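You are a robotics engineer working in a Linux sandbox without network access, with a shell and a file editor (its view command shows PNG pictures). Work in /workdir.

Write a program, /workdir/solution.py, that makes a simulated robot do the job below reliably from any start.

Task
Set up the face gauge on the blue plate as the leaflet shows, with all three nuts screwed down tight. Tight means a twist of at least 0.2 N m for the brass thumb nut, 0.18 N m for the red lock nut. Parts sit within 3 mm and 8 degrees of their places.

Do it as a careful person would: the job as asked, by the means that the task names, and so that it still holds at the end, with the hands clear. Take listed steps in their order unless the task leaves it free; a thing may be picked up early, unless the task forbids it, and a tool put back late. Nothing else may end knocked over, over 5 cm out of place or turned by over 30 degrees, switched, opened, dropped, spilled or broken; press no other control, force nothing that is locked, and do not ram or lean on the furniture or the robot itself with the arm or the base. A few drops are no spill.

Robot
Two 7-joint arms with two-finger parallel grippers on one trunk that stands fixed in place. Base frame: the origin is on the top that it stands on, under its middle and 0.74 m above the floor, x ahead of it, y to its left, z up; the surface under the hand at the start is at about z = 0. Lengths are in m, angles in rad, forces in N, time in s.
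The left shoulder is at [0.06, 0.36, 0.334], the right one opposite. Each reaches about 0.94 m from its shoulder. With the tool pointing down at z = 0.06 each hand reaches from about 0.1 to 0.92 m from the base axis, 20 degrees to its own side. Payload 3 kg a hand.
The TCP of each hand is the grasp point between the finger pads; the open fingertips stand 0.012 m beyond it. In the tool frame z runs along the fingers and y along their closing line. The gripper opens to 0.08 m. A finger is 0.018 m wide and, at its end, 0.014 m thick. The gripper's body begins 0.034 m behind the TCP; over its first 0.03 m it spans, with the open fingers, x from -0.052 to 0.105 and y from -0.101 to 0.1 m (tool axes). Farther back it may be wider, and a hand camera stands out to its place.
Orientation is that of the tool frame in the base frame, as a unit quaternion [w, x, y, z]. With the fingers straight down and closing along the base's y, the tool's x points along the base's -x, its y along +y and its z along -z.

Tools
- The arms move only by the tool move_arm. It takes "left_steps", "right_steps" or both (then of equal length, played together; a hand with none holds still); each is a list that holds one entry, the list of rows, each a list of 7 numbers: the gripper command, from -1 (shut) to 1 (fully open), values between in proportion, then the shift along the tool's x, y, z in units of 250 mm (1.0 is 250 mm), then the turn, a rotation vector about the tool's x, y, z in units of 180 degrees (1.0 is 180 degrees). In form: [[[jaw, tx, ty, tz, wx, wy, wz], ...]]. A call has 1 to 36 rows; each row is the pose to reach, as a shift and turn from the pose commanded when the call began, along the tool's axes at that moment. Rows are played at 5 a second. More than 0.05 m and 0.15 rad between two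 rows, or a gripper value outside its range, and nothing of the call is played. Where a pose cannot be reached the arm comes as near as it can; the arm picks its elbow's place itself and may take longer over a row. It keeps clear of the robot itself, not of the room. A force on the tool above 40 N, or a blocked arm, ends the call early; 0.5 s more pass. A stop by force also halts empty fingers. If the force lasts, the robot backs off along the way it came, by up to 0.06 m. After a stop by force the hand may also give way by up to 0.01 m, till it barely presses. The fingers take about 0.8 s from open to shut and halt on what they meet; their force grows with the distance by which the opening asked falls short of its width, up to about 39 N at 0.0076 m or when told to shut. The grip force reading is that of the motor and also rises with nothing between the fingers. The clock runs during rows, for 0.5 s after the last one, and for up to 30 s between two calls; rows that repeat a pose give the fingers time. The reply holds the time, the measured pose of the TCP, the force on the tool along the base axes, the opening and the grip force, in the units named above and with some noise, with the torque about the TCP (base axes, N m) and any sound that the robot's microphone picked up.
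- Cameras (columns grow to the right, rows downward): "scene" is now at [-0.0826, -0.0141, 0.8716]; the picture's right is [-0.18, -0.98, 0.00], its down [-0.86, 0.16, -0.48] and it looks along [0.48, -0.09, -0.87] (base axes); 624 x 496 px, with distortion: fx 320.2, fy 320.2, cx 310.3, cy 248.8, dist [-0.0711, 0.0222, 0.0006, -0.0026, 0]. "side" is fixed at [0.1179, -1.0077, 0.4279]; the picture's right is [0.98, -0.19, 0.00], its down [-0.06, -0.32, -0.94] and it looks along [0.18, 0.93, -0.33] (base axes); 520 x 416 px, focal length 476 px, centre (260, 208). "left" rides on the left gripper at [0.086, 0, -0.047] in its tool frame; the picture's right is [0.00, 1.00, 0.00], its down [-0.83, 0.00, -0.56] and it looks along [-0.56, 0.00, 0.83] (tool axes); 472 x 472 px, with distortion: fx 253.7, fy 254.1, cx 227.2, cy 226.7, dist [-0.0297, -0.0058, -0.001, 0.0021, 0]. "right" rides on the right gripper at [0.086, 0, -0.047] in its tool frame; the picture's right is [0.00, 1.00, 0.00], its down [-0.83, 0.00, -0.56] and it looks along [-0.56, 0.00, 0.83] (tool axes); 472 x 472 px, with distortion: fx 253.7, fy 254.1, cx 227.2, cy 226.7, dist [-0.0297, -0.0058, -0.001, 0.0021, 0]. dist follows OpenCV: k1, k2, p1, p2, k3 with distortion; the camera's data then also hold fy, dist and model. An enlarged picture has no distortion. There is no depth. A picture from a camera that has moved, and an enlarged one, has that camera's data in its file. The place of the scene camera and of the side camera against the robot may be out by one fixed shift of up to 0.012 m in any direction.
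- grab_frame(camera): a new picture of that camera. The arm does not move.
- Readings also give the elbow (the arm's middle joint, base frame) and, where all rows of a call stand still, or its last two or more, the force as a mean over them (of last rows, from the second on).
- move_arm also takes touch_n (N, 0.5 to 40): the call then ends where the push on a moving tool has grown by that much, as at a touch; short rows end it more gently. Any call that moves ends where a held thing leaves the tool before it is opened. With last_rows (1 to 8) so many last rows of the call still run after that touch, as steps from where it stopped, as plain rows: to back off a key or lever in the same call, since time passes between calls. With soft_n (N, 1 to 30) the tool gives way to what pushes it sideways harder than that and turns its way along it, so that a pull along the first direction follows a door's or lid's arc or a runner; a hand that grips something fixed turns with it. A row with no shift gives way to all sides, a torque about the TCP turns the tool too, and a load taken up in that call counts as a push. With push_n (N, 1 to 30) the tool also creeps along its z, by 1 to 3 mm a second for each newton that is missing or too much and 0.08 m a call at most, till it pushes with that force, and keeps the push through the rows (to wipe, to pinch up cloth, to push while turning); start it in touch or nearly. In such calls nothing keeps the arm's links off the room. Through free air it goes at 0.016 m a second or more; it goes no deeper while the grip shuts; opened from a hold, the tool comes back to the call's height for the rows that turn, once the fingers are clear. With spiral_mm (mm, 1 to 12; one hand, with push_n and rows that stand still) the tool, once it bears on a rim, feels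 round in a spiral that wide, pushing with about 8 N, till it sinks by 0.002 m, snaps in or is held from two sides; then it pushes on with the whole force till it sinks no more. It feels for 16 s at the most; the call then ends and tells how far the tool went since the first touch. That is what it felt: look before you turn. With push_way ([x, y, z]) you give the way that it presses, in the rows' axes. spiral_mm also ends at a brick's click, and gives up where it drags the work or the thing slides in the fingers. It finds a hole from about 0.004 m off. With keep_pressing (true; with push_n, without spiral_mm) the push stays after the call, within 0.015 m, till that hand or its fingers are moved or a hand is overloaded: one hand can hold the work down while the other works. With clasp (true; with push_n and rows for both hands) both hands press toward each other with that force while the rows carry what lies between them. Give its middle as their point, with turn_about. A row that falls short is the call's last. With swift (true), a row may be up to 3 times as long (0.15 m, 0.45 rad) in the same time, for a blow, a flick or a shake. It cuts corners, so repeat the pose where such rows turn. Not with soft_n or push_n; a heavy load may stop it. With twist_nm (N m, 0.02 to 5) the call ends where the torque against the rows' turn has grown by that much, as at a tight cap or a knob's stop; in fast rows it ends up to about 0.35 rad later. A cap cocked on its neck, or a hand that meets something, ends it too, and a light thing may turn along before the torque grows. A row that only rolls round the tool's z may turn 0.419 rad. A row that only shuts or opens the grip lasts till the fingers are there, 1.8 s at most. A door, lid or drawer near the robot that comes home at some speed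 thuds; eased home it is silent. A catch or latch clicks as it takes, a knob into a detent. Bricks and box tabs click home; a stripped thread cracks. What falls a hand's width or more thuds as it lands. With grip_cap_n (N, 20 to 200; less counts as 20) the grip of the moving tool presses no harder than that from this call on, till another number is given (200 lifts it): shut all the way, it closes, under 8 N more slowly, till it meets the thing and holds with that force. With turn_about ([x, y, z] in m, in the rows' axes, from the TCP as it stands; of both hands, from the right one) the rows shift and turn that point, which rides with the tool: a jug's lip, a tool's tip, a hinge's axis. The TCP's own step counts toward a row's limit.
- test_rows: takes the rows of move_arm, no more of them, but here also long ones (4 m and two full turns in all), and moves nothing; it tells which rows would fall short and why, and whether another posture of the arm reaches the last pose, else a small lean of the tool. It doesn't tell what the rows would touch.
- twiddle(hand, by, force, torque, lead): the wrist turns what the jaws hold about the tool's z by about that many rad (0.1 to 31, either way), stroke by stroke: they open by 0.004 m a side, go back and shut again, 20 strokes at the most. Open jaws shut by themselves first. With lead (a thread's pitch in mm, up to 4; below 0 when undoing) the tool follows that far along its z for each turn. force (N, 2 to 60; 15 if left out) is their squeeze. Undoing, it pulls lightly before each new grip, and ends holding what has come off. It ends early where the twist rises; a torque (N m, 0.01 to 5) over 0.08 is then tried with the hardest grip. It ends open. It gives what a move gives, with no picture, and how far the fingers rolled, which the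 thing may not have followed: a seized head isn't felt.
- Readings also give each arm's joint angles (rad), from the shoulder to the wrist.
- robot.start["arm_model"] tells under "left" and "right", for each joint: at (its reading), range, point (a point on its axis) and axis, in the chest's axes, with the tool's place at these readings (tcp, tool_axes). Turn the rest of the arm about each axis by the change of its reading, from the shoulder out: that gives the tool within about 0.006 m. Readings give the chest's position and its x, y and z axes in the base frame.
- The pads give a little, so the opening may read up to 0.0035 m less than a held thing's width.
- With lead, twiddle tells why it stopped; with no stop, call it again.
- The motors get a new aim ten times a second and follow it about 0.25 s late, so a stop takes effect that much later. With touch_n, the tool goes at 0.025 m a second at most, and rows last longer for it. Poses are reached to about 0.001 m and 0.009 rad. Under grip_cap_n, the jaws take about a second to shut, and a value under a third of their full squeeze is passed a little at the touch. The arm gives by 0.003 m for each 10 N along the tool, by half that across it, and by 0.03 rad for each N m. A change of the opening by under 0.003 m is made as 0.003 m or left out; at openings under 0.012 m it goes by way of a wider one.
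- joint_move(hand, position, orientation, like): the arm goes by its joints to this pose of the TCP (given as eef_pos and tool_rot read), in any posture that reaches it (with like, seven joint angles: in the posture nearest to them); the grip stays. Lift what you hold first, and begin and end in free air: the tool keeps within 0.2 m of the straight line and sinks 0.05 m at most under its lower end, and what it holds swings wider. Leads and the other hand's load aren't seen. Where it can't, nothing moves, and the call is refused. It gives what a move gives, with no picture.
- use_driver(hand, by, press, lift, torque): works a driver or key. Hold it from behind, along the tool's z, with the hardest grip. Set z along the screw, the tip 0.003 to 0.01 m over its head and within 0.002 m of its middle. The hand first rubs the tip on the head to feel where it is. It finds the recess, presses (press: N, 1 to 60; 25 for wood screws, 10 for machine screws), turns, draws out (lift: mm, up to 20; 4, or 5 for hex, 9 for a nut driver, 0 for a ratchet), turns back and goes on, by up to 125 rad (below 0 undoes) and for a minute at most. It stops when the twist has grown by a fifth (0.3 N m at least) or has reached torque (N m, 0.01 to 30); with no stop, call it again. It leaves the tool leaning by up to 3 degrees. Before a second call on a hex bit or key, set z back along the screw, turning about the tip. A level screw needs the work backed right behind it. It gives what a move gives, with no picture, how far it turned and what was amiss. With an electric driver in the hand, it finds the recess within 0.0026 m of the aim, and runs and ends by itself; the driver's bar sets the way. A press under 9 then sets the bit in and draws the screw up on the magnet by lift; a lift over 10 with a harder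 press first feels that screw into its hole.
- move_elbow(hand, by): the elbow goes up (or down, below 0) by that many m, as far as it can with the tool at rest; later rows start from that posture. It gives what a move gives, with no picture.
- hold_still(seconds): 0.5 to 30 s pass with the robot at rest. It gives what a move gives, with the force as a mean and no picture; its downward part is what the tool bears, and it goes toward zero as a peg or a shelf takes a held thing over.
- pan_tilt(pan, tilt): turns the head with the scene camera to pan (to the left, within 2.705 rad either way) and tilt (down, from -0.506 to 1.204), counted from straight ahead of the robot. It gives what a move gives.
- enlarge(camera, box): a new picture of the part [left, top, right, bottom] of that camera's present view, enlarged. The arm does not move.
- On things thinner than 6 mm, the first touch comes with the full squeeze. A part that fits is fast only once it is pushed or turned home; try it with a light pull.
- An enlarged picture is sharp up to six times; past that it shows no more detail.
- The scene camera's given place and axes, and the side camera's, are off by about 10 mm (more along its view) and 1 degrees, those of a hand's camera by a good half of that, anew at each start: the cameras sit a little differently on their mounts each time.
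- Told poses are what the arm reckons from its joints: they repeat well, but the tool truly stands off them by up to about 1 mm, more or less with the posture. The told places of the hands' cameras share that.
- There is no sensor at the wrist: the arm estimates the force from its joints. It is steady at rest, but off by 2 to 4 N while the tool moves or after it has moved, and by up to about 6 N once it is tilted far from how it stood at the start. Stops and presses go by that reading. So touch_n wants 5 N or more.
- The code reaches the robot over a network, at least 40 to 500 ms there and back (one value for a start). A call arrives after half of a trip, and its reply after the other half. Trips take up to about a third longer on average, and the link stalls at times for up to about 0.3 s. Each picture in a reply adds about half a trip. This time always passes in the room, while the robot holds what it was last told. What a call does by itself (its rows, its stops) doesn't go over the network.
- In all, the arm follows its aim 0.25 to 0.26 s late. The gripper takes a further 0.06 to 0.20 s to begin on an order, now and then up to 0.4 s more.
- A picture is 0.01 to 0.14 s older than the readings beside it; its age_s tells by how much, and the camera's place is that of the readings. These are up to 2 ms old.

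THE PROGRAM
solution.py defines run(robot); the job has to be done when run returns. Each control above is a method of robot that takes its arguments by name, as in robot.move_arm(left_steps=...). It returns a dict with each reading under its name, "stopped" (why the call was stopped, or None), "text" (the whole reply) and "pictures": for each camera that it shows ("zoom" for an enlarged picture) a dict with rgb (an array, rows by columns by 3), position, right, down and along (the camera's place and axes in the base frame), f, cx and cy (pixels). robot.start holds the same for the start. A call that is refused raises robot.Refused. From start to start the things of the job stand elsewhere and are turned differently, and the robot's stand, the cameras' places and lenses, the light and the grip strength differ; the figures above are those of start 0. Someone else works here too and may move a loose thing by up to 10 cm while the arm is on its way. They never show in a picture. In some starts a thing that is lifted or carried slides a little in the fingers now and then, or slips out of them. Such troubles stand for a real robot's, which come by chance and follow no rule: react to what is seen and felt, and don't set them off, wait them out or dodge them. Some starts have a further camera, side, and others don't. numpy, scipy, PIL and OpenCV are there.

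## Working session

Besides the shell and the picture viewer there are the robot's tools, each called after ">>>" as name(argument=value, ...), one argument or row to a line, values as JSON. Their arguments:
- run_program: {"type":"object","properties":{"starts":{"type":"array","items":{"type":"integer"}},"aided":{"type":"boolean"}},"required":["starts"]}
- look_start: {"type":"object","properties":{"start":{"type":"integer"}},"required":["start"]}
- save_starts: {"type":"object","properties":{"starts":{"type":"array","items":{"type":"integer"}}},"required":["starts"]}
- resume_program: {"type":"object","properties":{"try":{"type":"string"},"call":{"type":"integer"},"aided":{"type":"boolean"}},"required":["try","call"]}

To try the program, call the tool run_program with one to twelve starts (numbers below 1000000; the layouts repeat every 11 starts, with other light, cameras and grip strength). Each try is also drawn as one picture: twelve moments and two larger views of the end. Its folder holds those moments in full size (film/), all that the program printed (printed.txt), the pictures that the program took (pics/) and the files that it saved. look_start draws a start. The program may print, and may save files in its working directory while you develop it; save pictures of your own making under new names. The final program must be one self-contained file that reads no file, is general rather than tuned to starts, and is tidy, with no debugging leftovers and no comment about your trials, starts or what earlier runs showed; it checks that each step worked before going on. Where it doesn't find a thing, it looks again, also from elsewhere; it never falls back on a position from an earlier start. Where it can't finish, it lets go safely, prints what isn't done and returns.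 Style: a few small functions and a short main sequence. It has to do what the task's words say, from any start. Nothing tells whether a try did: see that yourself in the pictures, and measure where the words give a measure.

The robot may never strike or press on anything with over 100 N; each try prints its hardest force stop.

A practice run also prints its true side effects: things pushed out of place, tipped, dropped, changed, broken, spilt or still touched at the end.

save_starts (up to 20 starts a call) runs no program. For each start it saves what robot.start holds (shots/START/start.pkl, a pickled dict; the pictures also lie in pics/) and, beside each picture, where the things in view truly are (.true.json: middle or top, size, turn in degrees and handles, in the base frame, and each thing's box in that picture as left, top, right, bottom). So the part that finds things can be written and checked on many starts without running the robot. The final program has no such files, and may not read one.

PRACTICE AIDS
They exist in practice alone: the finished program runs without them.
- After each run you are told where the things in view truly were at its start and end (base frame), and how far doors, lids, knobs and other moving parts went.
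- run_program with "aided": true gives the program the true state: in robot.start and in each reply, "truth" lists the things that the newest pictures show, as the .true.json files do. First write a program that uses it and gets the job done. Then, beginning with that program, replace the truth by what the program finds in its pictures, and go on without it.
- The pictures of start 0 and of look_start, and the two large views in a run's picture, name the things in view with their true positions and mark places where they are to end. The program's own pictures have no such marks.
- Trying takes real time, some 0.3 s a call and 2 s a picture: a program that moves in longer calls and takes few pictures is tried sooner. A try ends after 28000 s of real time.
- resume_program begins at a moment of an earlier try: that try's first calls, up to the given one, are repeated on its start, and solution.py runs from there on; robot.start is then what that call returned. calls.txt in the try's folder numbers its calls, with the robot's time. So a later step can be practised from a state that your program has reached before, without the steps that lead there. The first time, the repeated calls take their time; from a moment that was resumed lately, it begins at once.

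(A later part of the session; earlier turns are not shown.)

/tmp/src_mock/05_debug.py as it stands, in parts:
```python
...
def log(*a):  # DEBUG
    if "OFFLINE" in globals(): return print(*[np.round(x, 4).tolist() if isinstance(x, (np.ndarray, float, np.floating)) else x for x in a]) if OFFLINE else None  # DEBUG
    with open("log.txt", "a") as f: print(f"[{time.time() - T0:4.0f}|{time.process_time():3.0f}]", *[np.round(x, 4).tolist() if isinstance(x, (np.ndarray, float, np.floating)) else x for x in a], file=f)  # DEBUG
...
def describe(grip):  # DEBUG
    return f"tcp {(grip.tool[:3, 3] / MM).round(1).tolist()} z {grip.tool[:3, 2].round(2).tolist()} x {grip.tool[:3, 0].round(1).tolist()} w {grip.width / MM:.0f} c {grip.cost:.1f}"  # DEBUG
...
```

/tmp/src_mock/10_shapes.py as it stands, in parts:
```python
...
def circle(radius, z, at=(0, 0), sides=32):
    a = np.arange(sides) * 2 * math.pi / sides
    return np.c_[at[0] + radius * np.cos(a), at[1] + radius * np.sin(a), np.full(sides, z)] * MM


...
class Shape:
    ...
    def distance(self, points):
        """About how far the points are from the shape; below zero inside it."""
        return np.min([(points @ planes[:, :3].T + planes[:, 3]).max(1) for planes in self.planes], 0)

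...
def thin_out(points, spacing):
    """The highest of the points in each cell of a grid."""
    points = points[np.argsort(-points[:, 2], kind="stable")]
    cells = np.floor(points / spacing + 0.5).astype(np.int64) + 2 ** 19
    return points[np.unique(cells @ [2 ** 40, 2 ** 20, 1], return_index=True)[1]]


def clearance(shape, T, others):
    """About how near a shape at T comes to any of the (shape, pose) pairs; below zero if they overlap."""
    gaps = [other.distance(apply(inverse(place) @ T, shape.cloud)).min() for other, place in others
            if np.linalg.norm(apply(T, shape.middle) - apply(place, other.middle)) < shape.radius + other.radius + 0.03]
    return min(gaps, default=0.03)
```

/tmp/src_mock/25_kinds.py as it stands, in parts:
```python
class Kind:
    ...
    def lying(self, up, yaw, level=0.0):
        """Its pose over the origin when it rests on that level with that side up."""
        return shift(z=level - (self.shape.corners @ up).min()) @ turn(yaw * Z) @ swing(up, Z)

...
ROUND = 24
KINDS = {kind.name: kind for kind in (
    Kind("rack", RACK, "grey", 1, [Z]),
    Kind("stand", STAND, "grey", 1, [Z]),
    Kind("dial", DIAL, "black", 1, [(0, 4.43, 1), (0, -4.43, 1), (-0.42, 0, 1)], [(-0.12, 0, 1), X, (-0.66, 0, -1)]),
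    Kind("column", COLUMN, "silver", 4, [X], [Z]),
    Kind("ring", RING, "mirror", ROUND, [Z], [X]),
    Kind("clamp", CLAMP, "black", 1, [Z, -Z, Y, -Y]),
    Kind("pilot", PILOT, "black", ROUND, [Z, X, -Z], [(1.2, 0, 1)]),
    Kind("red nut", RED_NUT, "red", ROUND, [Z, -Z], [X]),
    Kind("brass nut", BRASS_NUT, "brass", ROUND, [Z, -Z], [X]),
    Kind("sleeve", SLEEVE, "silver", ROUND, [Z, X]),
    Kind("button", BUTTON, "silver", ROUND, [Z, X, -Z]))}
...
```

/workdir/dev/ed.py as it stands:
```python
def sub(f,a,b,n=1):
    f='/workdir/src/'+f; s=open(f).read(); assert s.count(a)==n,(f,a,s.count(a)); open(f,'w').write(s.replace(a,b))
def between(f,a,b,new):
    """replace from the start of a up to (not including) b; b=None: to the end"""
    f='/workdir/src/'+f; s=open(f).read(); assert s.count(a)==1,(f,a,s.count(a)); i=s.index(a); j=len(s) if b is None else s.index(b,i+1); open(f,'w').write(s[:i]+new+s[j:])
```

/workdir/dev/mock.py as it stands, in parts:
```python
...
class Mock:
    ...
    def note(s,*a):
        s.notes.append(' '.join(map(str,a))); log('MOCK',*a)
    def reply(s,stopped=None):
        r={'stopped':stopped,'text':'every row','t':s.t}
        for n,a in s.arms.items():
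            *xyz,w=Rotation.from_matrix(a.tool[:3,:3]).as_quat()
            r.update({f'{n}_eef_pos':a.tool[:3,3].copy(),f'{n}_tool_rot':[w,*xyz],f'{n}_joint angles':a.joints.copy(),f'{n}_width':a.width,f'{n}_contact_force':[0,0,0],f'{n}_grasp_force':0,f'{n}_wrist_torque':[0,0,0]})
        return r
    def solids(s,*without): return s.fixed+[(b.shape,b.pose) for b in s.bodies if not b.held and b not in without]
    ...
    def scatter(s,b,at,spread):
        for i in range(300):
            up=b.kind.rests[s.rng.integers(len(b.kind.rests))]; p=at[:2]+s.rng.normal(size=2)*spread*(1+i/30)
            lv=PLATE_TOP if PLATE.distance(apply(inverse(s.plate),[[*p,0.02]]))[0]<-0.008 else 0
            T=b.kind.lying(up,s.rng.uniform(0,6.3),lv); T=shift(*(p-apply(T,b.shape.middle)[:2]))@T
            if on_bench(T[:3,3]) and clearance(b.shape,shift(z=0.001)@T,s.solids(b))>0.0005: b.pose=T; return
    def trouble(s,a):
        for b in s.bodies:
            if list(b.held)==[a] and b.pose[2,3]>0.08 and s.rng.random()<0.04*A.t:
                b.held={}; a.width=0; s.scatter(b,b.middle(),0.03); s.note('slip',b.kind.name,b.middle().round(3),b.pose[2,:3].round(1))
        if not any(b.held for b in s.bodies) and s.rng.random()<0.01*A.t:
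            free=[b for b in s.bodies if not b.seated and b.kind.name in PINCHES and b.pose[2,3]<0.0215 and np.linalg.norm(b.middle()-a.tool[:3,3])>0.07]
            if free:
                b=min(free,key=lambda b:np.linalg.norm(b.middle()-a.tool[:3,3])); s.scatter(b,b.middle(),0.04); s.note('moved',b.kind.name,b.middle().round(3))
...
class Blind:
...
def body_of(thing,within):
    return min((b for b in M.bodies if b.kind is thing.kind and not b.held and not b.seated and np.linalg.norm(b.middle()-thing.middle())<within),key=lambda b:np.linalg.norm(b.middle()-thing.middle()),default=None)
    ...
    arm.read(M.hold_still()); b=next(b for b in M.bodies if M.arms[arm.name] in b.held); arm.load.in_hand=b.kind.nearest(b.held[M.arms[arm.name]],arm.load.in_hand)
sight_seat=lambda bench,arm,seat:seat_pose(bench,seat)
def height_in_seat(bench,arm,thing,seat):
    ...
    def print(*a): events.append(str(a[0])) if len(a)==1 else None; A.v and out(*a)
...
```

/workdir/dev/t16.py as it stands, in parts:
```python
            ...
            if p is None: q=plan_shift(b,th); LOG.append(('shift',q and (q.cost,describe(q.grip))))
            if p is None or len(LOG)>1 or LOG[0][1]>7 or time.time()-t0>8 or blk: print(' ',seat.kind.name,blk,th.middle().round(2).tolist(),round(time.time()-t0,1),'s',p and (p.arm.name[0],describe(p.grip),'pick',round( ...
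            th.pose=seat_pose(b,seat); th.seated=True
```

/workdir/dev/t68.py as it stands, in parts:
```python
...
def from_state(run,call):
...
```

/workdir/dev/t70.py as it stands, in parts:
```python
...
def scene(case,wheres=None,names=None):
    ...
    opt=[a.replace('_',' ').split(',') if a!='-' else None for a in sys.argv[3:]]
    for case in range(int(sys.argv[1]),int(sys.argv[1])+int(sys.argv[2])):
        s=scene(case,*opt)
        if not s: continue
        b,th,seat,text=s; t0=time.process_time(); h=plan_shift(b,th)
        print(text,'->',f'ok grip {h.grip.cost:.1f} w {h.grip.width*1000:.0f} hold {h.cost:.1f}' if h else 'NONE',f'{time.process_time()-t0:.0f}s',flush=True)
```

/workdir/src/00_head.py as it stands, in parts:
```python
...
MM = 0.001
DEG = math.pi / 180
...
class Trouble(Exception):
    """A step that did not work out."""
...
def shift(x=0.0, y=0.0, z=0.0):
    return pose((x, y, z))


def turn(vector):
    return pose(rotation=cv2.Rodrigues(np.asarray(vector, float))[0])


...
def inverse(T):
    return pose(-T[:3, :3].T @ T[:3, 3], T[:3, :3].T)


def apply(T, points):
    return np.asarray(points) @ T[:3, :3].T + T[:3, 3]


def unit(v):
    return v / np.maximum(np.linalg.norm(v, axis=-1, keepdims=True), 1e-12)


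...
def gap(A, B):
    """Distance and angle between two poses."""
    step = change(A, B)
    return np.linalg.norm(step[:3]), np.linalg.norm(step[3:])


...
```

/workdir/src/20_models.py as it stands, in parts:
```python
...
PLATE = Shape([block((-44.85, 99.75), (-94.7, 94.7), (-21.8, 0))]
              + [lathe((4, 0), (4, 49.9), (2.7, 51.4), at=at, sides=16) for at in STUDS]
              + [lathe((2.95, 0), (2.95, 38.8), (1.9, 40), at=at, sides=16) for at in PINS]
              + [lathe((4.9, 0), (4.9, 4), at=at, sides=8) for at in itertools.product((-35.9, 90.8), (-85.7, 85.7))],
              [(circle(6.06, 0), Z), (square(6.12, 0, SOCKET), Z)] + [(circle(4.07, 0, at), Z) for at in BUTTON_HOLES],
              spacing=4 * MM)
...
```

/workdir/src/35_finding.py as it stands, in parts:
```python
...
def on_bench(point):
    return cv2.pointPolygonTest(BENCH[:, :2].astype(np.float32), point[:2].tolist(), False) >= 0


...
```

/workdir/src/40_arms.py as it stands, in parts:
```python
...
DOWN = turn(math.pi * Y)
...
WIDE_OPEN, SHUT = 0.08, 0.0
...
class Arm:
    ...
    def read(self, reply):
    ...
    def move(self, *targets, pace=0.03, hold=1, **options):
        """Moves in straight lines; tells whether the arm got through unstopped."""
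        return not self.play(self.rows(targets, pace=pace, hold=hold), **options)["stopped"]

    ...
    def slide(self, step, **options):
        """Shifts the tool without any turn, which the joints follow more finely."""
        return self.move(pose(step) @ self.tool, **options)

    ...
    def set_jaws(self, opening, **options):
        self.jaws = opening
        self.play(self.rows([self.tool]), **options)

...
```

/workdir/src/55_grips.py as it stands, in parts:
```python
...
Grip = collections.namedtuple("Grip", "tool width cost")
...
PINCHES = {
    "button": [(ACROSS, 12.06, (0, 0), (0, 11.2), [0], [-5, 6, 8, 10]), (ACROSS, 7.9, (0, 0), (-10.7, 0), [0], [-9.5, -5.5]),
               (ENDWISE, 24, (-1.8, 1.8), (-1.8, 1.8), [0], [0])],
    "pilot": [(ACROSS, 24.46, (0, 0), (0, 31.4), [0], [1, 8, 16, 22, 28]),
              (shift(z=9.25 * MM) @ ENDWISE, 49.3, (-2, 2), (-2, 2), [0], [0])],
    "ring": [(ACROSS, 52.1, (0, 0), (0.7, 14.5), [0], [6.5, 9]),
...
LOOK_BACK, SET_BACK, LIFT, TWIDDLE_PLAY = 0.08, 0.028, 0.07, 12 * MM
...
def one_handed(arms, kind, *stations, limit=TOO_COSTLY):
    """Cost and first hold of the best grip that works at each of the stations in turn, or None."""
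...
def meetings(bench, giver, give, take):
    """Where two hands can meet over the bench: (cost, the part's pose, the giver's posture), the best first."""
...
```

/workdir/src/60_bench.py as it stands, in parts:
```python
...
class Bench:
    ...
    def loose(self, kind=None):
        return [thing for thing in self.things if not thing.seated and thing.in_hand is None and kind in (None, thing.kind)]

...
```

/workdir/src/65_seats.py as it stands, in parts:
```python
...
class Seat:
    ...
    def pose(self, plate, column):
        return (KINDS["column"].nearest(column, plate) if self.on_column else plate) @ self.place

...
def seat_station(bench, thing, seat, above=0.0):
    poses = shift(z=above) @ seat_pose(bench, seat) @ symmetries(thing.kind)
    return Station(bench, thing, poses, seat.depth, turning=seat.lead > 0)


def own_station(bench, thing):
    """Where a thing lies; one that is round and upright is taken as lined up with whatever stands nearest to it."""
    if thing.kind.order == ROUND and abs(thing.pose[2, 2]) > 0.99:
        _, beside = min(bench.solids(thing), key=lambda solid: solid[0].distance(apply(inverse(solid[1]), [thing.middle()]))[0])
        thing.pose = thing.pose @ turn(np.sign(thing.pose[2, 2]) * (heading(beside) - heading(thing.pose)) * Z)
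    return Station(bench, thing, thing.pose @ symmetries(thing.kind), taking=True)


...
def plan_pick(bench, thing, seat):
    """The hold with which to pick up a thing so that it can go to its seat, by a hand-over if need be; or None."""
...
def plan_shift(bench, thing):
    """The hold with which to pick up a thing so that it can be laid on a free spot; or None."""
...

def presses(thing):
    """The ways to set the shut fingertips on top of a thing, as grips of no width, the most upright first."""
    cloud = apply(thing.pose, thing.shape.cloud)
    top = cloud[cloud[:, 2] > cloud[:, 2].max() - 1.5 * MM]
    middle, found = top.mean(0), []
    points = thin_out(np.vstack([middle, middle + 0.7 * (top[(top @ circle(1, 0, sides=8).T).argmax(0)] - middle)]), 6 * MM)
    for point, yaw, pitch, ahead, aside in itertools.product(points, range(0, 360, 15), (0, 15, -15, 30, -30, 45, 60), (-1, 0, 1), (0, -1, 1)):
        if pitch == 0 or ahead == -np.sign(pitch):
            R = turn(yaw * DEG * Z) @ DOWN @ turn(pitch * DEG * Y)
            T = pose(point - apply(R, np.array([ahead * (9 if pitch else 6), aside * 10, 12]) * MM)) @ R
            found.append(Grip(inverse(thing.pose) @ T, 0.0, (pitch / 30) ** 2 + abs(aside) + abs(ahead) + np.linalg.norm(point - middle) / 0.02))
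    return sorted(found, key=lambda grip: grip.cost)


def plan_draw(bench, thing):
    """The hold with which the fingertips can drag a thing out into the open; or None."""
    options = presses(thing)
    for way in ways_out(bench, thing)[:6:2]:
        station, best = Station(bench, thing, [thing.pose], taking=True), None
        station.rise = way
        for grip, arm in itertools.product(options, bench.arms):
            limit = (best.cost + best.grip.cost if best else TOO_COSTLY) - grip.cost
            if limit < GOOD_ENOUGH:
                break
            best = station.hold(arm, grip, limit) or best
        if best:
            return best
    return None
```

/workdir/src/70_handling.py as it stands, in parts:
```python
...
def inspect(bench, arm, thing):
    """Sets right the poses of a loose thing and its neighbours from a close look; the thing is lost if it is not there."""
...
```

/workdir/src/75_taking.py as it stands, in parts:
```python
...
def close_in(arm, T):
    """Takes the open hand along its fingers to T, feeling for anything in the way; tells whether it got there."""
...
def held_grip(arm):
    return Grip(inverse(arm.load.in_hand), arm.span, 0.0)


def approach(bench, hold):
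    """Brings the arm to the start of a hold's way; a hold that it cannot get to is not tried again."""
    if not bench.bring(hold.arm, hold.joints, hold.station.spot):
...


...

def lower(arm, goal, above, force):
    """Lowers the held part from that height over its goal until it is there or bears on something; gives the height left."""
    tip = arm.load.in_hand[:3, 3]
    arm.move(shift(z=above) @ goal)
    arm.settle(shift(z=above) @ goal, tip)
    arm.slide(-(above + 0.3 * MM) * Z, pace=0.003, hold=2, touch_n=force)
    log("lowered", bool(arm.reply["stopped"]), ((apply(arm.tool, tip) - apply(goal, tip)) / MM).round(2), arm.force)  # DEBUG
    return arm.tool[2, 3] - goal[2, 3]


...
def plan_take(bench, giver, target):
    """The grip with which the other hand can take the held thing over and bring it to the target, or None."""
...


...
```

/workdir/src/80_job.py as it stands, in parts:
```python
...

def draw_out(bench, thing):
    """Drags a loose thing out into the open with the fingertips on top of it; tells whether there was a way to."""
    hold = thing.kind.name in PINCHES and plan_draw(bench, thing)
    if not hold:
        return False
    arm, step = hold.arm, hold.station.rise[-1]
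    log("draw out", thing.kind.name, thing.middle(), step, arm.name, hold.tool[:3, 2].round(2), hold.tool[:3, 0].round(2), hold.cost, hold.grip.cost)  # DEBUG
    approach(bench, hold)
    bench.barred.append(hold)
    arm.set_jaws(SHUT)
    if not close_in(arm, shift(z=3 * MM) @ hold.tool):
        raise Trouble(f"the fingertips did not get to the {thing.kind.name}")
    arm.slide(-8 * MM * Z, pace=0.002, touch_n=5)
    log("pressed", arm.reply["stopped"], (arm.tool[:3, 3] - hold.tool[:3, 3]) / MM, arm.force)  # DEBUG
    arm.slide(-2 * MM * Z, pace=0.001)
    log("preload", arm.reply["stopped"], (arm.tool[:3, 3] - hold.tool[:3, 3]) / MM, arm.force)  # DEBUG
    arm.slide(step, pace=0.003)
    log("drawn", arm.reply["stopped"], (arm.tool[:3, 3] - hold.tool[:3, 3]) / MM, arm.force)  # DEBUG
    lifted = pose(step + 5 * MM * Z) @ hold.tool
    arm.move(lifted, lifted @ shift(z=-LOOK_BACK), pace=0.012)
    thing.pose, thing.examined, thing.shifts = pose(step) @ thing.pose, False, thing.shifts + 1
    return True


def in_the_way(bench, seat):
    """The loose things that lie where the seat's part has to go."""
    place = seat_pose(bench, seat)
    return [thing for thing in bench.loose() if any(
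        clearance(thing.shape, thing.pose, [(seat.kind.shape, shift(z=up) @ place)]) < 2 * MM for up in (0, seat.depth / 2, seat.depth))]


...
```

>>> resume_program(
  try="028_start223",
  call=215,
  aided=true,
)

```text
start 223: the program ran to its end; ended at 655 s after 83 calls; force stops 1, the hardest at 40 N; side effects: none; picture: runs/031_start223/film.png
truly, at the start (base frame, m): rest button middle [0.128, 0.251, 0.012], turned -125.0 degrees; rest button middle [0.175, 0.032, 0.006], turned 90.0 degrees; rest button middle [0.398, -0.041, 0.012], turned -115.0 degrees; centring pilot middle [0.147, 0.086, 0.012], turned 90.0 degrees; green-banded ring middle [0.181, -0.348, 0.008], turned -165.0 degrees; riser sleeve middle [0.118, 0.119, 0.014], turned 168.0 degrees; strap clamp middle [0.231, -0.138, 0.006], turned 116.0 degrees; riser sleeve middle [0.14, -0.061, 0.014], turned 137.0 degrees; strap clamp middle [0.106, 0.021, 0.006], turned 146.0 degrees; square column middle [0.259, 0.277, 0.056], turned -84.0 degrees; dial gauge middle [0.344, 0.018, 0.042], turned 131.0 degrees; brass thumb nut middle [0.343, -0.113, 0.008], turned -173.0 degrees; brass thumb nut middle [0.194, -0.221, 0.008], turned 96.0 degrees; red lock nut middle [0.068, -0.187, 0.008], turned -3.0 degrees; leaflet middle [0.556, -0.109, 0.133], turned -97.0 degrees; dial stand middle [0.375, 0.24, 0.025], turned -90.0 degrees
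truly, at the end (base frame, m): rest button middle [0.235, 0.057, 0.022], turned 123.0 degrees; rest button middle [0.235, 0.023, 0.022], turned 135.0 degrees; rest button middle [0.265, 0.04, 0.022], turned -144.0 degrees; centring pilot middle [0.245, 0.04, 0.032], turned -141.0 degrees; green-banded ring middle [0.224, -0.348, 0.008], turned -166.0 degrees; riser sleeve middle [0.118, 0.119, 0.014], turned 168.0 degrees; strap clamp middle [0.258, -0.166, 0.006], turned 116.0 degrees; riser sleeve middle [0.231, -0.102, 0.014], turned 150.0 degrees; strap clamp middle [0.135, 0.051, 0.006], turned 144.0 degrees; square column middle [0.259, 0.277, 0.056], turned -84.0 degrees; dial gauge middle [0.344, 0.018, 0.042], turned 131.0 degrees; brass thumb nut middle [0.352, -0.114, 0.008], turned -173.0 degrees; brass thumb nut middle [0.194, -0.221, 0.008], turned 96.0 degrees; red lock nut middle [0.068, -0.187, 0.008], turned -3.0 degrees
```

```bash
cd /workdir && sed 's/np.float64//g; s/; the commanded pose[a-z ,'"'"']*//' runs/031_start223/log.txt | grep "^\[" | cut -c1-230
```

```text
[  16| 17] draw out ring [0.1798, -0.3472, 0.0076] [0.045, 0.0, 0.0] left [-0.5, 0.0, -0.87] [0.87, -0.0, -0.5] 2.0314 2.9066
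[  43| 17] in None [-0.15, 0.36, 0.02, -0.06, 0.13, -0.22]
[  45| 17] pressed stopped in row 4 (left hand): the force on the tool changed by as much as was asked[0.1472, 0.0634, 1.2226] [2.7, -2.4, 1.7]
[  47| 17] preload None [0.2472, -0.3366, 1.1226] [1.9, -1.8, 5.3]
[  55| 17] drawn None [45.4472, 0.3634, 1.0226] [0.2, 0.1, 4.2]
[  66| 17] RESULT ring [0.1798, -0.3472, 0.0076] expected [0.2248, -0.3472, 0.0076] {('green-banded ring', (0.224, -0.348, 0.008), -166.0)}
[  69| 17] inspect 1 ring [0.75, 0.75, 0.74] [-2.9, -0.5, 0.1] [-0.0, -0.0, 1.0]
[  70| 18] draw out clamp [0.2304, -0.1373, 0.0055] [0.0318, -0.0318, 0.0] left [0.0, 0.0, -1.0] [-0.97, -0.26, -0.0] 0.6747 0.0
[  88| 19] in None [-0.39, 0.29, 0.3, 0.01, -0.11, 0.06]
[  90| 19] pressed stopped in row 4 (left hand): the force on the tool changed by as much as was asked[0.0082, 0.0921, 0.9045] [1.3, 0.0, 1.0]
[  92| 19] preload None [0.0082, -0.1079, 0.9045] [1.0, 1.5, 5.6]
[ 101| 19] drawn None [32.0082, -31.7079, 0.9045] [0.9, 0.9, 5.2]
[ 110| 19] RESULT clamp [0.2304, -0.1373, 0.0055] expected [0.2622, -0.1691, 0.0055] {('strap clamp', (0.258, -0.166, 0.006), 116.0)}
[ 113| 20] inspect 2 clamp [0.44, 0.69, 0.81, 0.81, 0.3, 0.22, 0.8] [-3.4, 3.9, 0.0] [0.0, 0.0, 1.0]
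[ 114| 20] draw out brass nut [0.3421, -0.1131, 0.0075] [0.045, 0.0, 0.0] left [0.0, -0.0, -1.0] [-1.0, -0.0, -0.0] 0.063 0.0
[ 124| 20] in None [-0.26, 0.02, -0.05, 0.0, 0.0, -0.34]
[ 126| 20] pressed stopped in row 4 (left hand): the force on the tool changed by as much as was asked[-0.062, -0.2819, 1.049] [0.5, -0.7, -0.4]
[ 129| 20] preload None [-0.062, -0.3819, 0.949] [-0.8, 1.1, 4.6]
[ 133| 20] drawn stopped in row 7 (left hand): the force on the tool passed its limit at 40 N (the readings are from after the stop)[15.138, 0.5181, 1.049] [1.6, -0.9, 0.2]
[ 141| 20] RESULT brass nut [0.3421, -0.1131, 0.0075] expected [0.3871, -0.1131, 0.0075] {('brass thumb nut', (0.352, -0.114, 0.008), -173.0)}
[ 144| 21] inspect 3 brass nut [-0.09, 0.13, 0.17, 0.21, 0.22] [-29.6, -1.2, 5.6] [1.0, -0.0, 0.0]
[ 144| 21] FAILED  - was)), thing)
[ 169| 46] draw out clamp [0.1049, 0.0214, 0.0055] [0.0318, 0.0318, 0.0] left [-0.48, 0.13, -0.87] [-0.84, 0.22, 0.5] 1.7509 3.0
[ 200| 46] in None [-0.13, -0.14, 0.61, -0.11, -0.18, 0.03]
[ 201| 46] pressed stopped in row 3 (left hand): the force on the tool changed by as much as was asked[-0.3317, -0.0356, 0.6125] [2.7, -3.0, 1.0]
[ 203| 46] preload None [-0.1317, -0.1356, 0.6125] [1.5, -3.0, 4.5]
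[ 209| 46] drawn None [31.3683, 31.2644, 0.3125] [1.2, -5.3, 6.7]
[ 217| 47] RESULT clamp [0.1049, 0.0214, 0.0055] expected [0.1367, 0.0532, 0.0055] {('strap clamp', (0.135, 0.051, 0.006), 144.0)}
[ 220| 47] inspect 4 clamp [0.87, 0.87, 0.78, 0.78, 0.2, 0.86] [-1.5, -1.1, 0.0] [0.0, -0.0, 1.0]
[ 221| 48] draw out sleeve [0.1401, -0.06, 0.0136] [-0.0318, -0.0318, 0.0] left [0.0, -0.0, -1.0] [-1.0, 0.0, -0.0] 2.1048 0.0
[ 240| 48] in None [0.01, 0.2, 0.05, -0.23, 0.11, -0.0]
[ 241| 48] pressed None [0.0142, 0.0024, -5.2541] [1.9, -2.0, 1.2]
[ 243| 48] preload None [0.6142, -0.0976, -7.1541] [1.1, -0.3, 1.9]
[ 246| 48] drawn None [-31.1858, -31.1976, -7.3541] [2.0, -1.4, 0.9]
[ 254| 48] RESULT sleeve [0.1401, -0.06, 0.0136] expected [0.1083, -0.0918, 0.0136] set()
[ 257| 48] inspect 5 sleeve [-0.08, -0.09] [5.8, 1.2, 0.0] [0.0, 0.0, 1.0]
[ 257| 48] FAILED  3] - was)), thing)
```

```bash
cd /workdir && export OMP_NUM_THREADS=1 && python - <<'EOF'
exec(open('/workdir/dev/ed.py').read())
between('65_seats.py','def presses(','def plan_draw(','''def presses(thing):
    """The ways to set an edge of the shut fingertips on top of a thing, as grips of no width, the best first."""
    cloud = apply(thing.pose, thing.shape.cloud)
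    top = cloud[cloud[:, 2] > cloud[:, 2].max() - 1.5 * MM]
    middle, found = top.mean(0), []
    points = thin_out(np.vstack([middle, middle + 0.7 * (top[(top @ circle(1, 0, sides=8).T).argmax(0)] - middle)]), 6 * MM)
    for point, yaw, pitch, aside in itertools.product(points, range(0, 360, 15), (15, -15, 30, -30, 45, 60), (0, -1, 1)):
        R = turn(yaw * DEG * Z) @ DOWN @ turn(pitch * DEG * Y)
        T = pose(point - apply(R, np.array([-9 * np.sign(pitch), 10 * aside, 12]) * MM)) @ R
        found.append(Grip(inverse(thing.pose) @ T, 0.0, abs(aside) + np.linalg.norm(point - middle) / 0.02 + abs(pitch) / 60))
    return sorted(found, key=lambda grip: grip.cost)


''')
between('80_job.py','def draw_out(','def in_the_way(','''def draw_out(bench, thing):
    """Drags a loose thing out into the open with the fingertips on top of it; tells whether there was a way to."""
    hold = thing.kind.name in PINCHES and plan_draw(bench, thing)
    if not hold:
        return False
    arm, step = hold.arm, hold.station.rise[-1]
    log("draw out", thing.kind.name, thing.middle(), step, arm.name, hold.tool[:3, 2].round(2), hold.tool[:3, 0].round(2), hold.cost, hold.grip.cost)  # DEBUG
    approach(bench, hold)
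    inspect(bench, arm, thing)
    if gap(thing.pose @ hold.grip.tool, hold.tool)[0] < 3 * MM:
        bench.barred.append(hold)
        drag(arm, thing, hold.tool, step)
    return True


''')
sub('75_taking.py','def lower(','''def drag(arm, thing, T, step):
    """Presses the shut fingertips lightly on a thing at T and drags it by a step; a close look later shows where it went."""
    arm.set_jaws(SHUT)
    if not close_in(arm, shift(z=3 * MM) @ T):
        raise Trouble(f"the fingertips did not get to the {thing.kind.name}")
    arm.slide(-8 * MM * Z, pace=0.002, touch_n=5)
    log("pressed", bool(arm.reply["stopped"]), (arm.tool[:3, 3] - T[:3, 3]) / MM, arm.force)  # DEBUG
    arm.slide(-2 * MM * Z, pace=0.001)
    arm.slide(step, pace=0.003)
    log("drawn", arm.reply["stopped"], (arm.tool[:3, 3] - T[:3, 3]) / MM, arm.force)  # DEBUG
    moved = (arm.tool[:3, 3] - T[:3, 3]) * [1, 1, 0]
    thing.pose, thing.examined, thing.shifts = pose(0.9 * moved) @ thing.pose, False, thing.shifts + 1
    lifted = pose(moved + 5 * MM * Z) @ T
    arm.move(lifted, lifted @ shift(z=-LOOK_BACK), pace=0.012)


def lower(''',1)
EOF
python - <<'EOF'
s=open('/workdir/dev/t70.py').read()
s=s.replace("h=plan_shift(b,th)","h=plan_shift(b,th) or plan_draw(b,th)").replace("f'ok grip","f'{\"ok\" if h.grip.width else \"DRAW\"} grip")
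s=s.replace("for case in range(int(sys.argv[1]),int(sys.argv[1])+int(sys.argv[2])):","for case in range(int(sys.argv[1]),int(sys.argv[1])+int(sys.argv[2])) if ',' not in sys.argv[1] else map(int,sys.argv[1].split(',')):")
open('/workdir/dev/t70.py','w').write(s)
EOF
A=$(grep -h NONE /tmp/mc_a.txt /tmp/mc_b.txt | awk 'NR%2==0{print $1}' | paste -sd,); B=$(grep -h NONE /tmp/mc_a.txt /tmp/mc_b.txt | awk 'NR%2==1{print $1}' | paste -sd,)
(python -u dev/t70.py $A 0 > /tmp/mc_c.txt 2>&1 &); timeout 1500 python -u dev/t70.py $B 0 > /tmp/mc_d.txt 2>&1; cat /tmp/mc_c.txt /tmp/mc_d.txt | sort -k2,3 | cut -c1-140
```

```text
Still running in the background as job /tmp/bash_jobs.1000/396d0a267c6b (pid 9229).
```

```bash
cd /workdir; cat /tmp/mc_c.txt /tmp/mc_d.txt | sort -k2,3 | cut -c1-140
```

```text
27 foot brass_nut up[1.0,0.0,0.0] at [-0.01   0.196  0.013] gap 53 -> DRAW grip 0.5 w 0 hold 3.2 5s
1003 foot button up[1.0,0.0,0.0] at [0.122 0.233 0.006] gap 54 -> DRAW grip 0.5 w 0 hold 3.1 7s
1020 foot clamp up[-0.0,-0.0,-1.0] at [0.151 0.279 0.006] gap 31 -> DRAW grip 1.5 w 0 hold 5.2 35s
1134 foot clamp up[0.0,0.0,1.0] at [0.017 0.19  0.006] gap 55 -> DRAW grip 0.5 w 0 hold 3.1 5s
1045 foot column up[1.0,0.0,0.0] at [0.115 0.256 0.01 ] gap 30 -> DRAW grip 2.0 w 0 hold 6.9 27s
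1037 foot ring up[1.0,0.0,0.0] at [ 0.032 -0.193  0.026] gap 40 -> DRAW grip 0.2 w 0 hold 1.7 1s
1123 foot sleeve up[1.0,0.0,0.0] at [0.126 0.258 0.009] gap 31 -> DRAW grip 1.0 w 0 hold 6.2 27s
1048 mast brass_nut up[1.0,0.0,0.0] at [-0.003 -0.069  0.013] gap 11 -> NONE 64s
1051 mast brass_nut up[0.0,0.0,1.0] at [0.069 0.023 0.008] gap 10 -> DRAW grip 2.2 w 0 hold 5.1 58s
1062 mast brass_nut up[-0.0,-0.0,-1.0] at [-0.009  0.088  0.008] gap 25 -> DRAW grip 0.8 w 0 hold 3.6 93s
1090 mast brass_nut up[0.0,0.0,1.0] at [0.054 0.035 0.008] gap 1 -> DRAW grip 2.2 w 0 hold 3.6 55s
1094 mast brass_nut up[-0.0,-0.0,-1.0] at [0.035 0.054 0.008] gap 1 -> DRAW grip 1.1 w 0 hold 3.7 29s
56 mast brass_nut up[1.0,0.0,0.0] at [0.068 0.026 0.013] gap 10 -> DRAW grip 0.8 w 0 hold 2.9 4s
80 mast brass_nut up[1.0,0.0,0.0] at [0.062 0.031 0.013] gap 11 -> DRAW grip 0.8 w 0 hold 2.9 5s
1004 mast button up[1.0,0.0,0.0] at [ 0.021 -0.069  0.006] gap 11 -> DRAW grip 1.9 w 0 hold 3.9 48s
1043 mast button up[1.0,0.0,0.0] at [ 0.049 -0.039  0.006] gap 1 -> NONE 50s
1058 mast button up[1.0,0.0,0.0] at [ 0.055 -0.031  0.006] gap 1 -> NONE 48s
1100 mast button up[1.0,0.0,0.0] at [ 0.048 -0.041  0.006] gap 1 -> DRAW grip 2.0 w 0 hold 7.4 23s
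1104 mast button up[-0.0,-0.0,-1.0] at [ 0.013 -0.055  0.012] gap 1 -> NONE 71s
25 mast button up[1.0,0.0,0.0] at [-0.006  0.063  0.006] gap 1 -> NONE 39s
3 mast button up[1.0,0.0,0.0] at [ 0.062 -0.004  0.006] gap 1 -> NONE 48s
1001 mast clamp up[0.0,1.0,0.0] at [0.052 0.025 0.011] gap 1 -> DRAW grip 2.5 w 0 hold 5.5 33s
1102 mast clamp up[-0.0,-0.0,-1.0] at [0.06  0.017 0.006] gap 1 -> DRAW grip 2.7 w 0 hold 4.0 22s
86 mast clamp up[0.0,0.0,1.0] at [0.001 0.078 0.006] gap 1 -> DRAW grip 2.6 w 0 hold 4.8 69s
92 mast clamp up[-0.0,-0.0,-1.0] at [-0.001 -0.082  0.006] gap 1 -> DRAW grip 1.4 w 0 hold 2.9 59s
1013 mast column up[1.0,0.0,0.0] at [ 0.042 -0.051  0.01 ] gap 1 -> DRAW grip 1.8 w 0 hold 3.3 13s
1055 mast column up[1.0,0.0,0.0] at [ 0.089 -0.043  0.01 ] gap 26 -> DRAW grip 0.5 w 0 hold 2.5 3s
72 mast column up[1.0,0.0,0.0] at [ 0.056 -0.042  0.01 ] gap 1 -> DRAW grip 0.8 w 0 hold 3.3 5s
1032 mast dial up[0.0,1.0,0.2] at [-0.001 -0.103  0.015] gap 10 -> DRAW grip 0.9 w 0 hold 4.9 36s
1078 mast dial up[0.0,-1.0,0.2] at [ 0.081 -0.017  0.015] gap 1 -> DRAW grip 0.5 w 0 hold 1.6 10s
10 mast red_nut up[1.0,0.0,0.0] at [0.056 0.042 0.013] gap 10 -> DRAW grip 0.8 w 0 hold 3.1 7s
1034 mast red_nut up[1.0,0.0,0.0] at [ 0.015 -0.09   0.013] gap 26 -> DRAW grip 0.5 w 0 hold 3.8 8s
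1060 mast red_nut up[1.0,0.0,0.0] at [ 0.049 -0.035  0.013] gap 1 -> DRAW grip 1.0 w 0 hold 3.7 11s
1065 mast red_nut up[1.0,0.0,0.0] at [ 0.063 -0.012  0.013] gap 1 -> DRAW grip 1.0 w 0 hold 3.3 7s
1113 mast red_nut up[0.0,0.0,1.0] at [0.044 0.046 0.008] gap 1 -> DRAW grip 1.2 w 0 hold 3.7 46s
1125 mast red_nut up[-0.0,-0.0,-1.0] at [ 0.038 -0.05   0.008] gap 1 -> DRAW grip 1.1 w 0 hold 4.0 26s
103 mast ring up[1.0,0.0,0.0] at [ 0.069 -0.06   0.026] gap 26 -> DRAW grip 0.2 w 0 hold 2.0 1s
60 mast ring up[1.0,0.0,0.0] at [-0.002  0.109  0.026] gap 25 -> DRAW grip 0.5 w 0 hold 3.7 14s
1021 mast sleeve up[1.0,0.0,0.0] at [0.05  0.041 0.009] gap 1 -> DRAW grip 1.2 w 0 hold 3.5 17s
1076 mast sleeve up[1.0,0.0,0.0] at [ 0.071 -0.028  0.009] gap 10 -> DRAW grip 0.8 w 0 hold 4.4 20s
1087 mast sleeve up[1.0,0.0,0.0] at [ 0.073 -0.021  0.009] gap 10 -> DRAW grip 0.8 w 0 hold 4.5 24s
1109 mast sleeve up[1.0,0.0,0.0] at [0.025 0.062 0.009] gap 1 -> DRAW grip 1.5 w 0 hold 5.7 29s
22 mast sleeve up[1.0,0.0,0.0] at [0.024 0.061 0.009] gap 1 -> DRAW grip 1.3 w 0 hold 5.0 27s
81 mast sleeve up[1.0,0.0,0.0] at [ 0.066 -0.008  0.009] gap 1 -> DRAW grip 1.2 w 0 hold 4.8 29s
107 plate brass_nut up[1.0,0.0,0.0] at [0.236 0.04  0.013] gap 1 -> DRAW grip 0.2 w 0 hold 1.1 2s
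1093 plate brass_nut up[1.0,0.0,0.0] at [0.186 0.047 0.013] gap 1 -> DRAW grip 0.2 w 0 hold 1.5 3s
57 plate brass_nut up[1.0,0.0,0.0] at [ 0.235 -0.069  0.013] gap 1 -> DRAW grip 0.2 w 0 hold 1.1 1s
29 plate button up[1.0,0.0,0.0] at [0.242 0.053 0.006] gap 1 -> DRAW grip 1.2 w 0 hold 2.8 8s
32 plate button up[1.0,0.0,0.0] at [0.364 0.022 0.006] gap 11 -> DRAW grip 0.2 w 0 hold 0.5 2s
36 plate button up[1.0,0.0,0.0] at [ 0.226 -0.033  0.006] gap 11 -> DRAW grip 0.2 w 0 hold 2.3 2s
1018 plate clamp up[-0.0,-1.0,-0.0] at [ 0.316 -0.078  0.011] gap 1 -> DRAW grip 0.2 w 0 hold 1.6 3s
1061 plate clamp up[-0.0,-0.0,-1.0] at [0.239 0.046 0.006] gap 1 -> DRAW grip 1.0 w 0 hold 2.8 5s
69 plate clamp up[-0.0,-1.0,-0.0] at [ 0.241 -0.134  0.011] gap 1 -> DRAW grip 0.2 w 0 hold 2.0 7s
99 plate clamp up[0.0,0.0,1.0] at [0.294 0.108 0.006] gap 10 -> DRAW grip 0.2 w 0 hold 2.5 6s
100 plate column up[1.0,0.0,0.0] at [ 0.233 -0.123  0.01 ] gap 1 -> DRAW grip 0.2 w 0 hold 1.2 4s
14 plate column up[1.0,0.0,0.0] at [ 0.232 -0.039  0.01 ] gap 1 -> DRAW grip 0.2 w 0 hold 1.6 4s
77 plate column up[1.0,0.0,0.0] at [ 0.239 -0.042  0.01 ] gap 1 -> DRAW grip 0.5 w 0 hold 2.6 7s
1041 plate dial up[0.0,1.0,0.2] at [ 0.383 -0.08   0.015] gap 11 -> DRAW grip 0.2 w 0 hold 0.6 15s
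1128 plate dial up[0.0,-1.0,0.2] at [ 0.263 -0.022  0.015] gap 11 -> DRAW grip 0.2 w 0 hold 1.6 12s
1130 plate pilot up[1.0,0.0,0.0] at [0.41  0.049 0.012] gap 1 -> DRAW grip 0.2 w 0 hold 0.5 6s
1074 plate red_nut up[1.0,0.0,0.0] at [0.292 0.056 0.013] gap 10 -> DRAW grip 0.2 w 0 hold 0.7 1s
1122 plate red_nut up[1.0,0.0,0.0] at [ 0.229 -0.116  0.013] gap 10 -> DRAW grip 0.2 w 0 hold 1.1 1s
4 plate red_nut up[1.0,0.0,0.0] at [ 0.314 -0.078  0.013] gap 11 -> DRAW grip 0.2 w 0 hold 2.5 1s
24 plate ring up[1.0,0.0,0.0] at [ 0.414 -0.1    0.026] gap 10 -> DRAW grip 0.2 w 0 hold 0.5 1s
35 plate ring up[1.0,0.0,0.0] at [0.234 0.016 0.026] gap 1 -> DRAW grip 0.2 w 0 hold 1.7 2s
1002 plate sleeve up[1.0,0.0,0.0] at [0.368 0.201 0.009] gap 1 -> DRAW grip 0.2 w 0 hold 2.6 5s
1106 rack brass_nut up[1.0,0.0,0.0] at [0.252 0.184 0.013] gap 10 -> DRAW grip 0.2 w 0 hold 2.6 1s
95 rack clamp up[-0.0,-0.0,-1.0] at [0.364 0.313 0.006] gap 1 -> DRAW grip 0.2 w 0 hold 1.3 2s
1069 rack red_nut up[1.0,0.0,0.0] at [0.43  0.072 0.013] gap 26 -> DRAW grip 0.2 w 0 hold 0.5 1s
1079 rack red_nut up[1.0,0.0,0.0] at [0.35  0.208 0.013] gap 11 -> DRAW grip 0.2 w 0 hold 0.6 1s
34 top button up[1.0,0.0,0.0] at [ 0.318 -0.058  0.028] gap 0 -> DRAW grip 0.2 w 0 hold 0.6 8s
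104 top column up[1.0,0.0,0.0] at [0.301 0.024 0.032] gap 0 -> DRAW grip 0.2 w 0 hold 0.5 4s
1068 top column up[1.0,0.0,0.0] at [ 0.322 -0.155  0.032] gap 0 -> DRAW grip 0.2 w 0 hold 1.8 5s
1063 top red_nut up[1.0,0.0,0.0] at [0.265 0.053 0.035] gap 0 -> DRAW grip 0.2 w 0 hold 2.6 3s
1096 top red_nut up[0.0,0.0,1.0] at [0.336 0.056 0.03 ] gap 0 -> DRAW grip 1.7 w 0 hold 3.4 154s
41 top red_nut up[1.0,0.0,0.0] at [0.315 0.013 0.035] gap 0 -> DRAW grip 0.7 w 0 hold 3.5 17s
82 top red_nut up[1.0,0.0,0.0] at [0.258 0.119 0.035] gap 0 -> NONE 161s
98 top red_nut up[-0.0,-0.0,-1.0] at [0.216 0.013 0.03 ] gap -0 -> DRAW grip 1.6 w 0 hold 2.8 76s
1083 top sleeve up[1.0,0.0,0.0] at [ 0.332 -0.084  0.031] gap 0 -> DRAW grip 0.2 w 0 hold 0.9 18s
```

```bash
cd /workdir && export OMP_NUM_THREADS=1 && cat > dev/t72.py <<'EOF'
exec(open('/workdir/dev/t70.py').read().rsplit("if __name__",1)[0])
OFFLINE=True
for case in map(int,sys.argv[1].split(',')):
    b,th,seat,text=scene(case); t0=time.process_time(); print(text); h=plan_pick(b,th,seat)
    print('  ->',h and describe(h.grip),f'{time.process_time()-t0:.0f}s',flush=True)
    if h and not one_handed(b.arms,th.kind,own_station(b,th),seat_station(b,th,seat)):
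        a=h.arm; a.load=th; th.in_hand=inverse(h.grip.tool); a.span=h.grip.width
        take=plan_take(b,a,seat_station(b,th,seat,above=MM)); print('  meetings',take and len(meetings(b,a,held_grip(a),take)))
EOF
cat > dev/t73.py <<'EOF'
exec(open('/workdir/dev/t68.py').read().split("if __name__")[0]); OFFLINE=True
b,seats=from_state('runs/028_start223',215)
th=b.loose(KINDS['ring'])[0]
for yaw in (60,75,90):
    T=th.kind.lying(X,yaw*DEG); th.pose=shift(*(np.array([0.071,-0.027])-apply(T,th.shape.middle)[:2]))@T
    print(yaw, th.pose[:3,2].round(2), 'gap',clearance(th.shape,th.pose,b.solids(th)))
    t=time.time(); h=plan_pick(b,th,seats[4]); print('pick',h and describe(h.grip),time.time()-t)
    if not h: h=plan_draw(b,th); print('draw',h and (h.station.rise[-1],h.tool[:3,2]),time.time()-t)
EOF
(timeout 550 python -u dev/t73.py > /tmp/a.txt 2>&1 &); timeout 550 python -u dev/t72.py 24,35,103,107,57,1074,1069,1063,56,1034 2>&1 | sed 's/np.float64//g' | cut -c1-170; sed 's/np.float64//g' /tmp/a.txt | cut -c1-170
```

```text
24 plate ring up[1.0,0.0,0.0] at [ 0.414 -0.1    0.026] gap 10
direct None
relay ((3.748502975356198), 'tcp [0.0, 0.0, 14.0] z [-0.0, -0.0, -1.0] x [0.0, 1.0, -0.0] w 52 c 1.1')
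  -> tcp [-0.0, -26.5, 7.6] z [0.0, 1.0, -0.0] x [-1.0, 0.0, -0.0] w 15 c 1.2 6s
  meetings 77
35 plate ring up[1.0,0.0,0.0] at [0.234 0.016 0.026] gap 1
direct 15.7659
relay ((3.8703055486986933), 'tcp [0.0, 0.0, 14.0] z [-0.0, -0.0, -1.0] x [0.0, 1.0, -0.0] w 52 c 1.1')
  -> tcp [-0.0, -26.5, 7.6] z [0.0, 1.0, -0.0] x [-1.0, 0.0, -0.0] w 15 c 1.2 12s
103 mast ring up[1.0,0.0,0.0] at [ 0.069 -0.06   0.026] gap 26
direct None
relay ((8.91463987355975), 'tcp [-0.0, -0.0, 16.5] z [0.0, 0.0, -1.0] x [-0.0, -1.0, -0.0] w 52 c 1.4')
  -> tcp [-4.5, 0.0, -0.7] z [0.87, 0.0, 0.5] x [0.5, 0.0, -0.9] w 52 c 2.1 7s
  meetings 66
107 plate brass_nut up[1.0,0.0,0.0] at [0.236 0.04  0.013] gap 1
direct None
relay None
  -> None 4s
57 plate brass_nut up[1.0,0.0,0.0] at [ 0.235 -0.069  0.013] gap 1
direct None
relay None
  -> None 3s
1074 plate red_nut up[1.0,0.0,0.0] at [0.292 0.056 0.013] gap 10
direct None
relay None
  -> None 4s
1069 rack red_nut up[1.0,0.0,0.0] at [0.43  0.072 0.013] gap 26
direct None
relay ((9.242401290631955), 'tcp [-0.0, -0.0, 16.5] z [0.0, 0.0, -1.0] x [-0.0, -1.0, -0.0] w 25 c 1.5')
  -> tcp [-6.2, 0.0, 6.2] z [0.97, 0.0, 0.26] x [0.3, 0.0, -1.0] w 25 c 1.6 5s
  meetings 68
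1063 top red_nut up[1.0,0.0,0.0] at [0.265 0.053 0.035] gap 0
direct None
relay None
  -> None 11s
56 mast brass_nut up[1.0,0.0,0.0] at [0.068 0.026 0.013] gap 10
direct None
relay None
  -> None 3s
1034 mast red_nut up[1.0,0.0,0.0] at [ 0.015 -0.09   0.013] gap 26
direct None
relay None
  -> None 3s
60 [-0.5  -0.87  0.  ] gap -0.0006758811866959952
direct None
relay ((7.921848642830115), 'tcp [0.0, 1.9, 13.7] z [-0.0, -0.26, -0.97] x [0.0, 1.0, -0.3] w 52 c 1.1')
pick tcp [-0.0, -26.5, 7.6] z [0.0, 1.0, -0.0] x [-1.0, 0.0, -0.0] w 15 c 1.2 8.23384976387024
75 [-0.26 -0.97  0.  ] gap -0.00023955766703306208
direct None
relay None
pick None 29.468550205230713
draw (array([-8.26636589e-18, -4.50000000e-02,  0.00000000e+00]), array([-0.5       ,  0.5       , -0.70710678])) 36.401848793029785
90 [-0. -1.  0.] gap -0.0006297864250000076
direct None
relay None
pick None 17.578994035720825
draw (array([-8.26636589e-18, -4.50000000e-02,  0.00000000e+00]), array([-0.5       ,  0.5       , -0.70710678])) 23.200754165649414
```

```bash
cd /workdir && export OMP_NUM_THREADS=1 && python - <<'EOF'
exec(open('/workdir/dev/ed.py').read())
sub('25_kinds.py','ROUND, [Z], [X]),','ROUND, [Z, X]),',1)
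sub('25_kinds.py','ROUND, [Z, -Z], [X]),','ROUND, [Z, -Z, X]),',2)
s=open('/workdir/dev/mock.py').read()
s=s.replace("""b.held={}; a.width=0; s.scatter(b,b.middle(),0.03);""","""b.held={}; a.width=0; s.scatter(b,b.middle(),0.03); s.roll(b);""")
s=s.replace("""    def trouble(s,a):""","""    def roll(s,b):
        if b.kind.order!=ROUND or abs(b.pose[2,2])>0.5 or apply(b.pose,b.shape.corners)[:,2].min()>0.01: return
        d=unit(np.cross(b.pose[:3,2],Z))*s.rng.choice([-1,1])*0.001
        for _ in range(int(s.rng.uniform(0,200))):
            if not on_bench(b.middle()+20*d) or clearance(b.shape,pose(d)@b.pose,s.solids(b))<0.0003: break
            b.pose=pose(d)@b.pose
    def trouble(s,a):""")
s=s.replace("""sight_seat=lambda""","""def drag(arm,thing,T,step,real=drag):
    b=body_of(thing,0.01)
    if not b: return real(arm,thing,T,step)
    M.bodies.remove(b)
    try: real(arm,thing,T,step); b.pose=pose(step)@b.pose; M.note('drag',b.kind.name,b.middle().round(3))
    finally: M.bodies.append(b)
    if apply(b.pose,b.shape.corners)[:,2].min()>0.01 and PLATE.distance(apply(inverse(M.plate),[[*b.middle()[:2],0.02]]))[0]>0: M.scatter(b,b.middle(),0.005)
sight_seat=lambda""")
open('/workdir/dev/mock.py','w').write(s)
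EOF
cat src/25_kinds.py | tail -20; (python -u dev/mock.py -t 2 -s 11 3 1 5 7 9 > /tmp/m1.txt 2>&1 &) ; python -u dev/mock.py -t 2 -s 12 3 0 2 4 6 8 > /tmp/m2.txt 2>&1; cat /tmp/m1.txt /tmp/m2.txt | cut -c1-1200
```

```text
        return np.linspace(0, 2 * math.pi, max(16, round(self.shape.radius * 900)), endpoint=False)


ROUND = 24
KINDS = {kind.name: kind for kind in (
    Kind("rack", RACK, "grey", 1, [Z]),
    Kind("stand", STAND, "grey", 1, [Z]),
    Kind("dial", DIAL, "black", 1, [(0, 4.43, 1), (0, -4.43, 1), (-0.42, 0, 1)], [(-0.12, 0, 1), X, (-0.66, 0, -1)]),
    Kind("column", COLUMN, "silver", 4, [X], [Z]),
    Kind("ring", RING, "mirror", ROUND, [Z, X]),
    Kind("clamp", CLAMP, "black", 1, [Z, -Z, Y, -Y]),
    Kind("pilot", PILOT, "black", ROUND, [Z, X, -Z], [(1.2, 0, 1)]),
    Kind("red nut", RED_NUT, "red", ROUND, [Z, -Z, X]),
    Kind("brass nut", BRASS_NUT, "brass", ROUND, [Z, -Z, X]),
    Kind("sleeve", SLEEVE, "silver", ROUND, [Z, X]),
    Kind("button", BUTTON, "silver", ROUND, [Z, X, -Z]))}
LOOKALIKES = [[KINDS[name] for name in names] for names in (
    ["rack"], ["stand"], ["dial"], ["column"], ["ring"], ["clamp", "pilot"], ["red nut"], ["brass nut"], ["sleeve", "button"])]
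COUNTS = {"clamp": 2, "brass nut": 2, "sleeve": 2, "button": 3}
IN_RACK = shift(24.9 * MM, -14.7 * MM, 22 * MM)
Still running in the background as job /tmp/bash_jobs.1000/d624d59bce70 (pid 9508).
```

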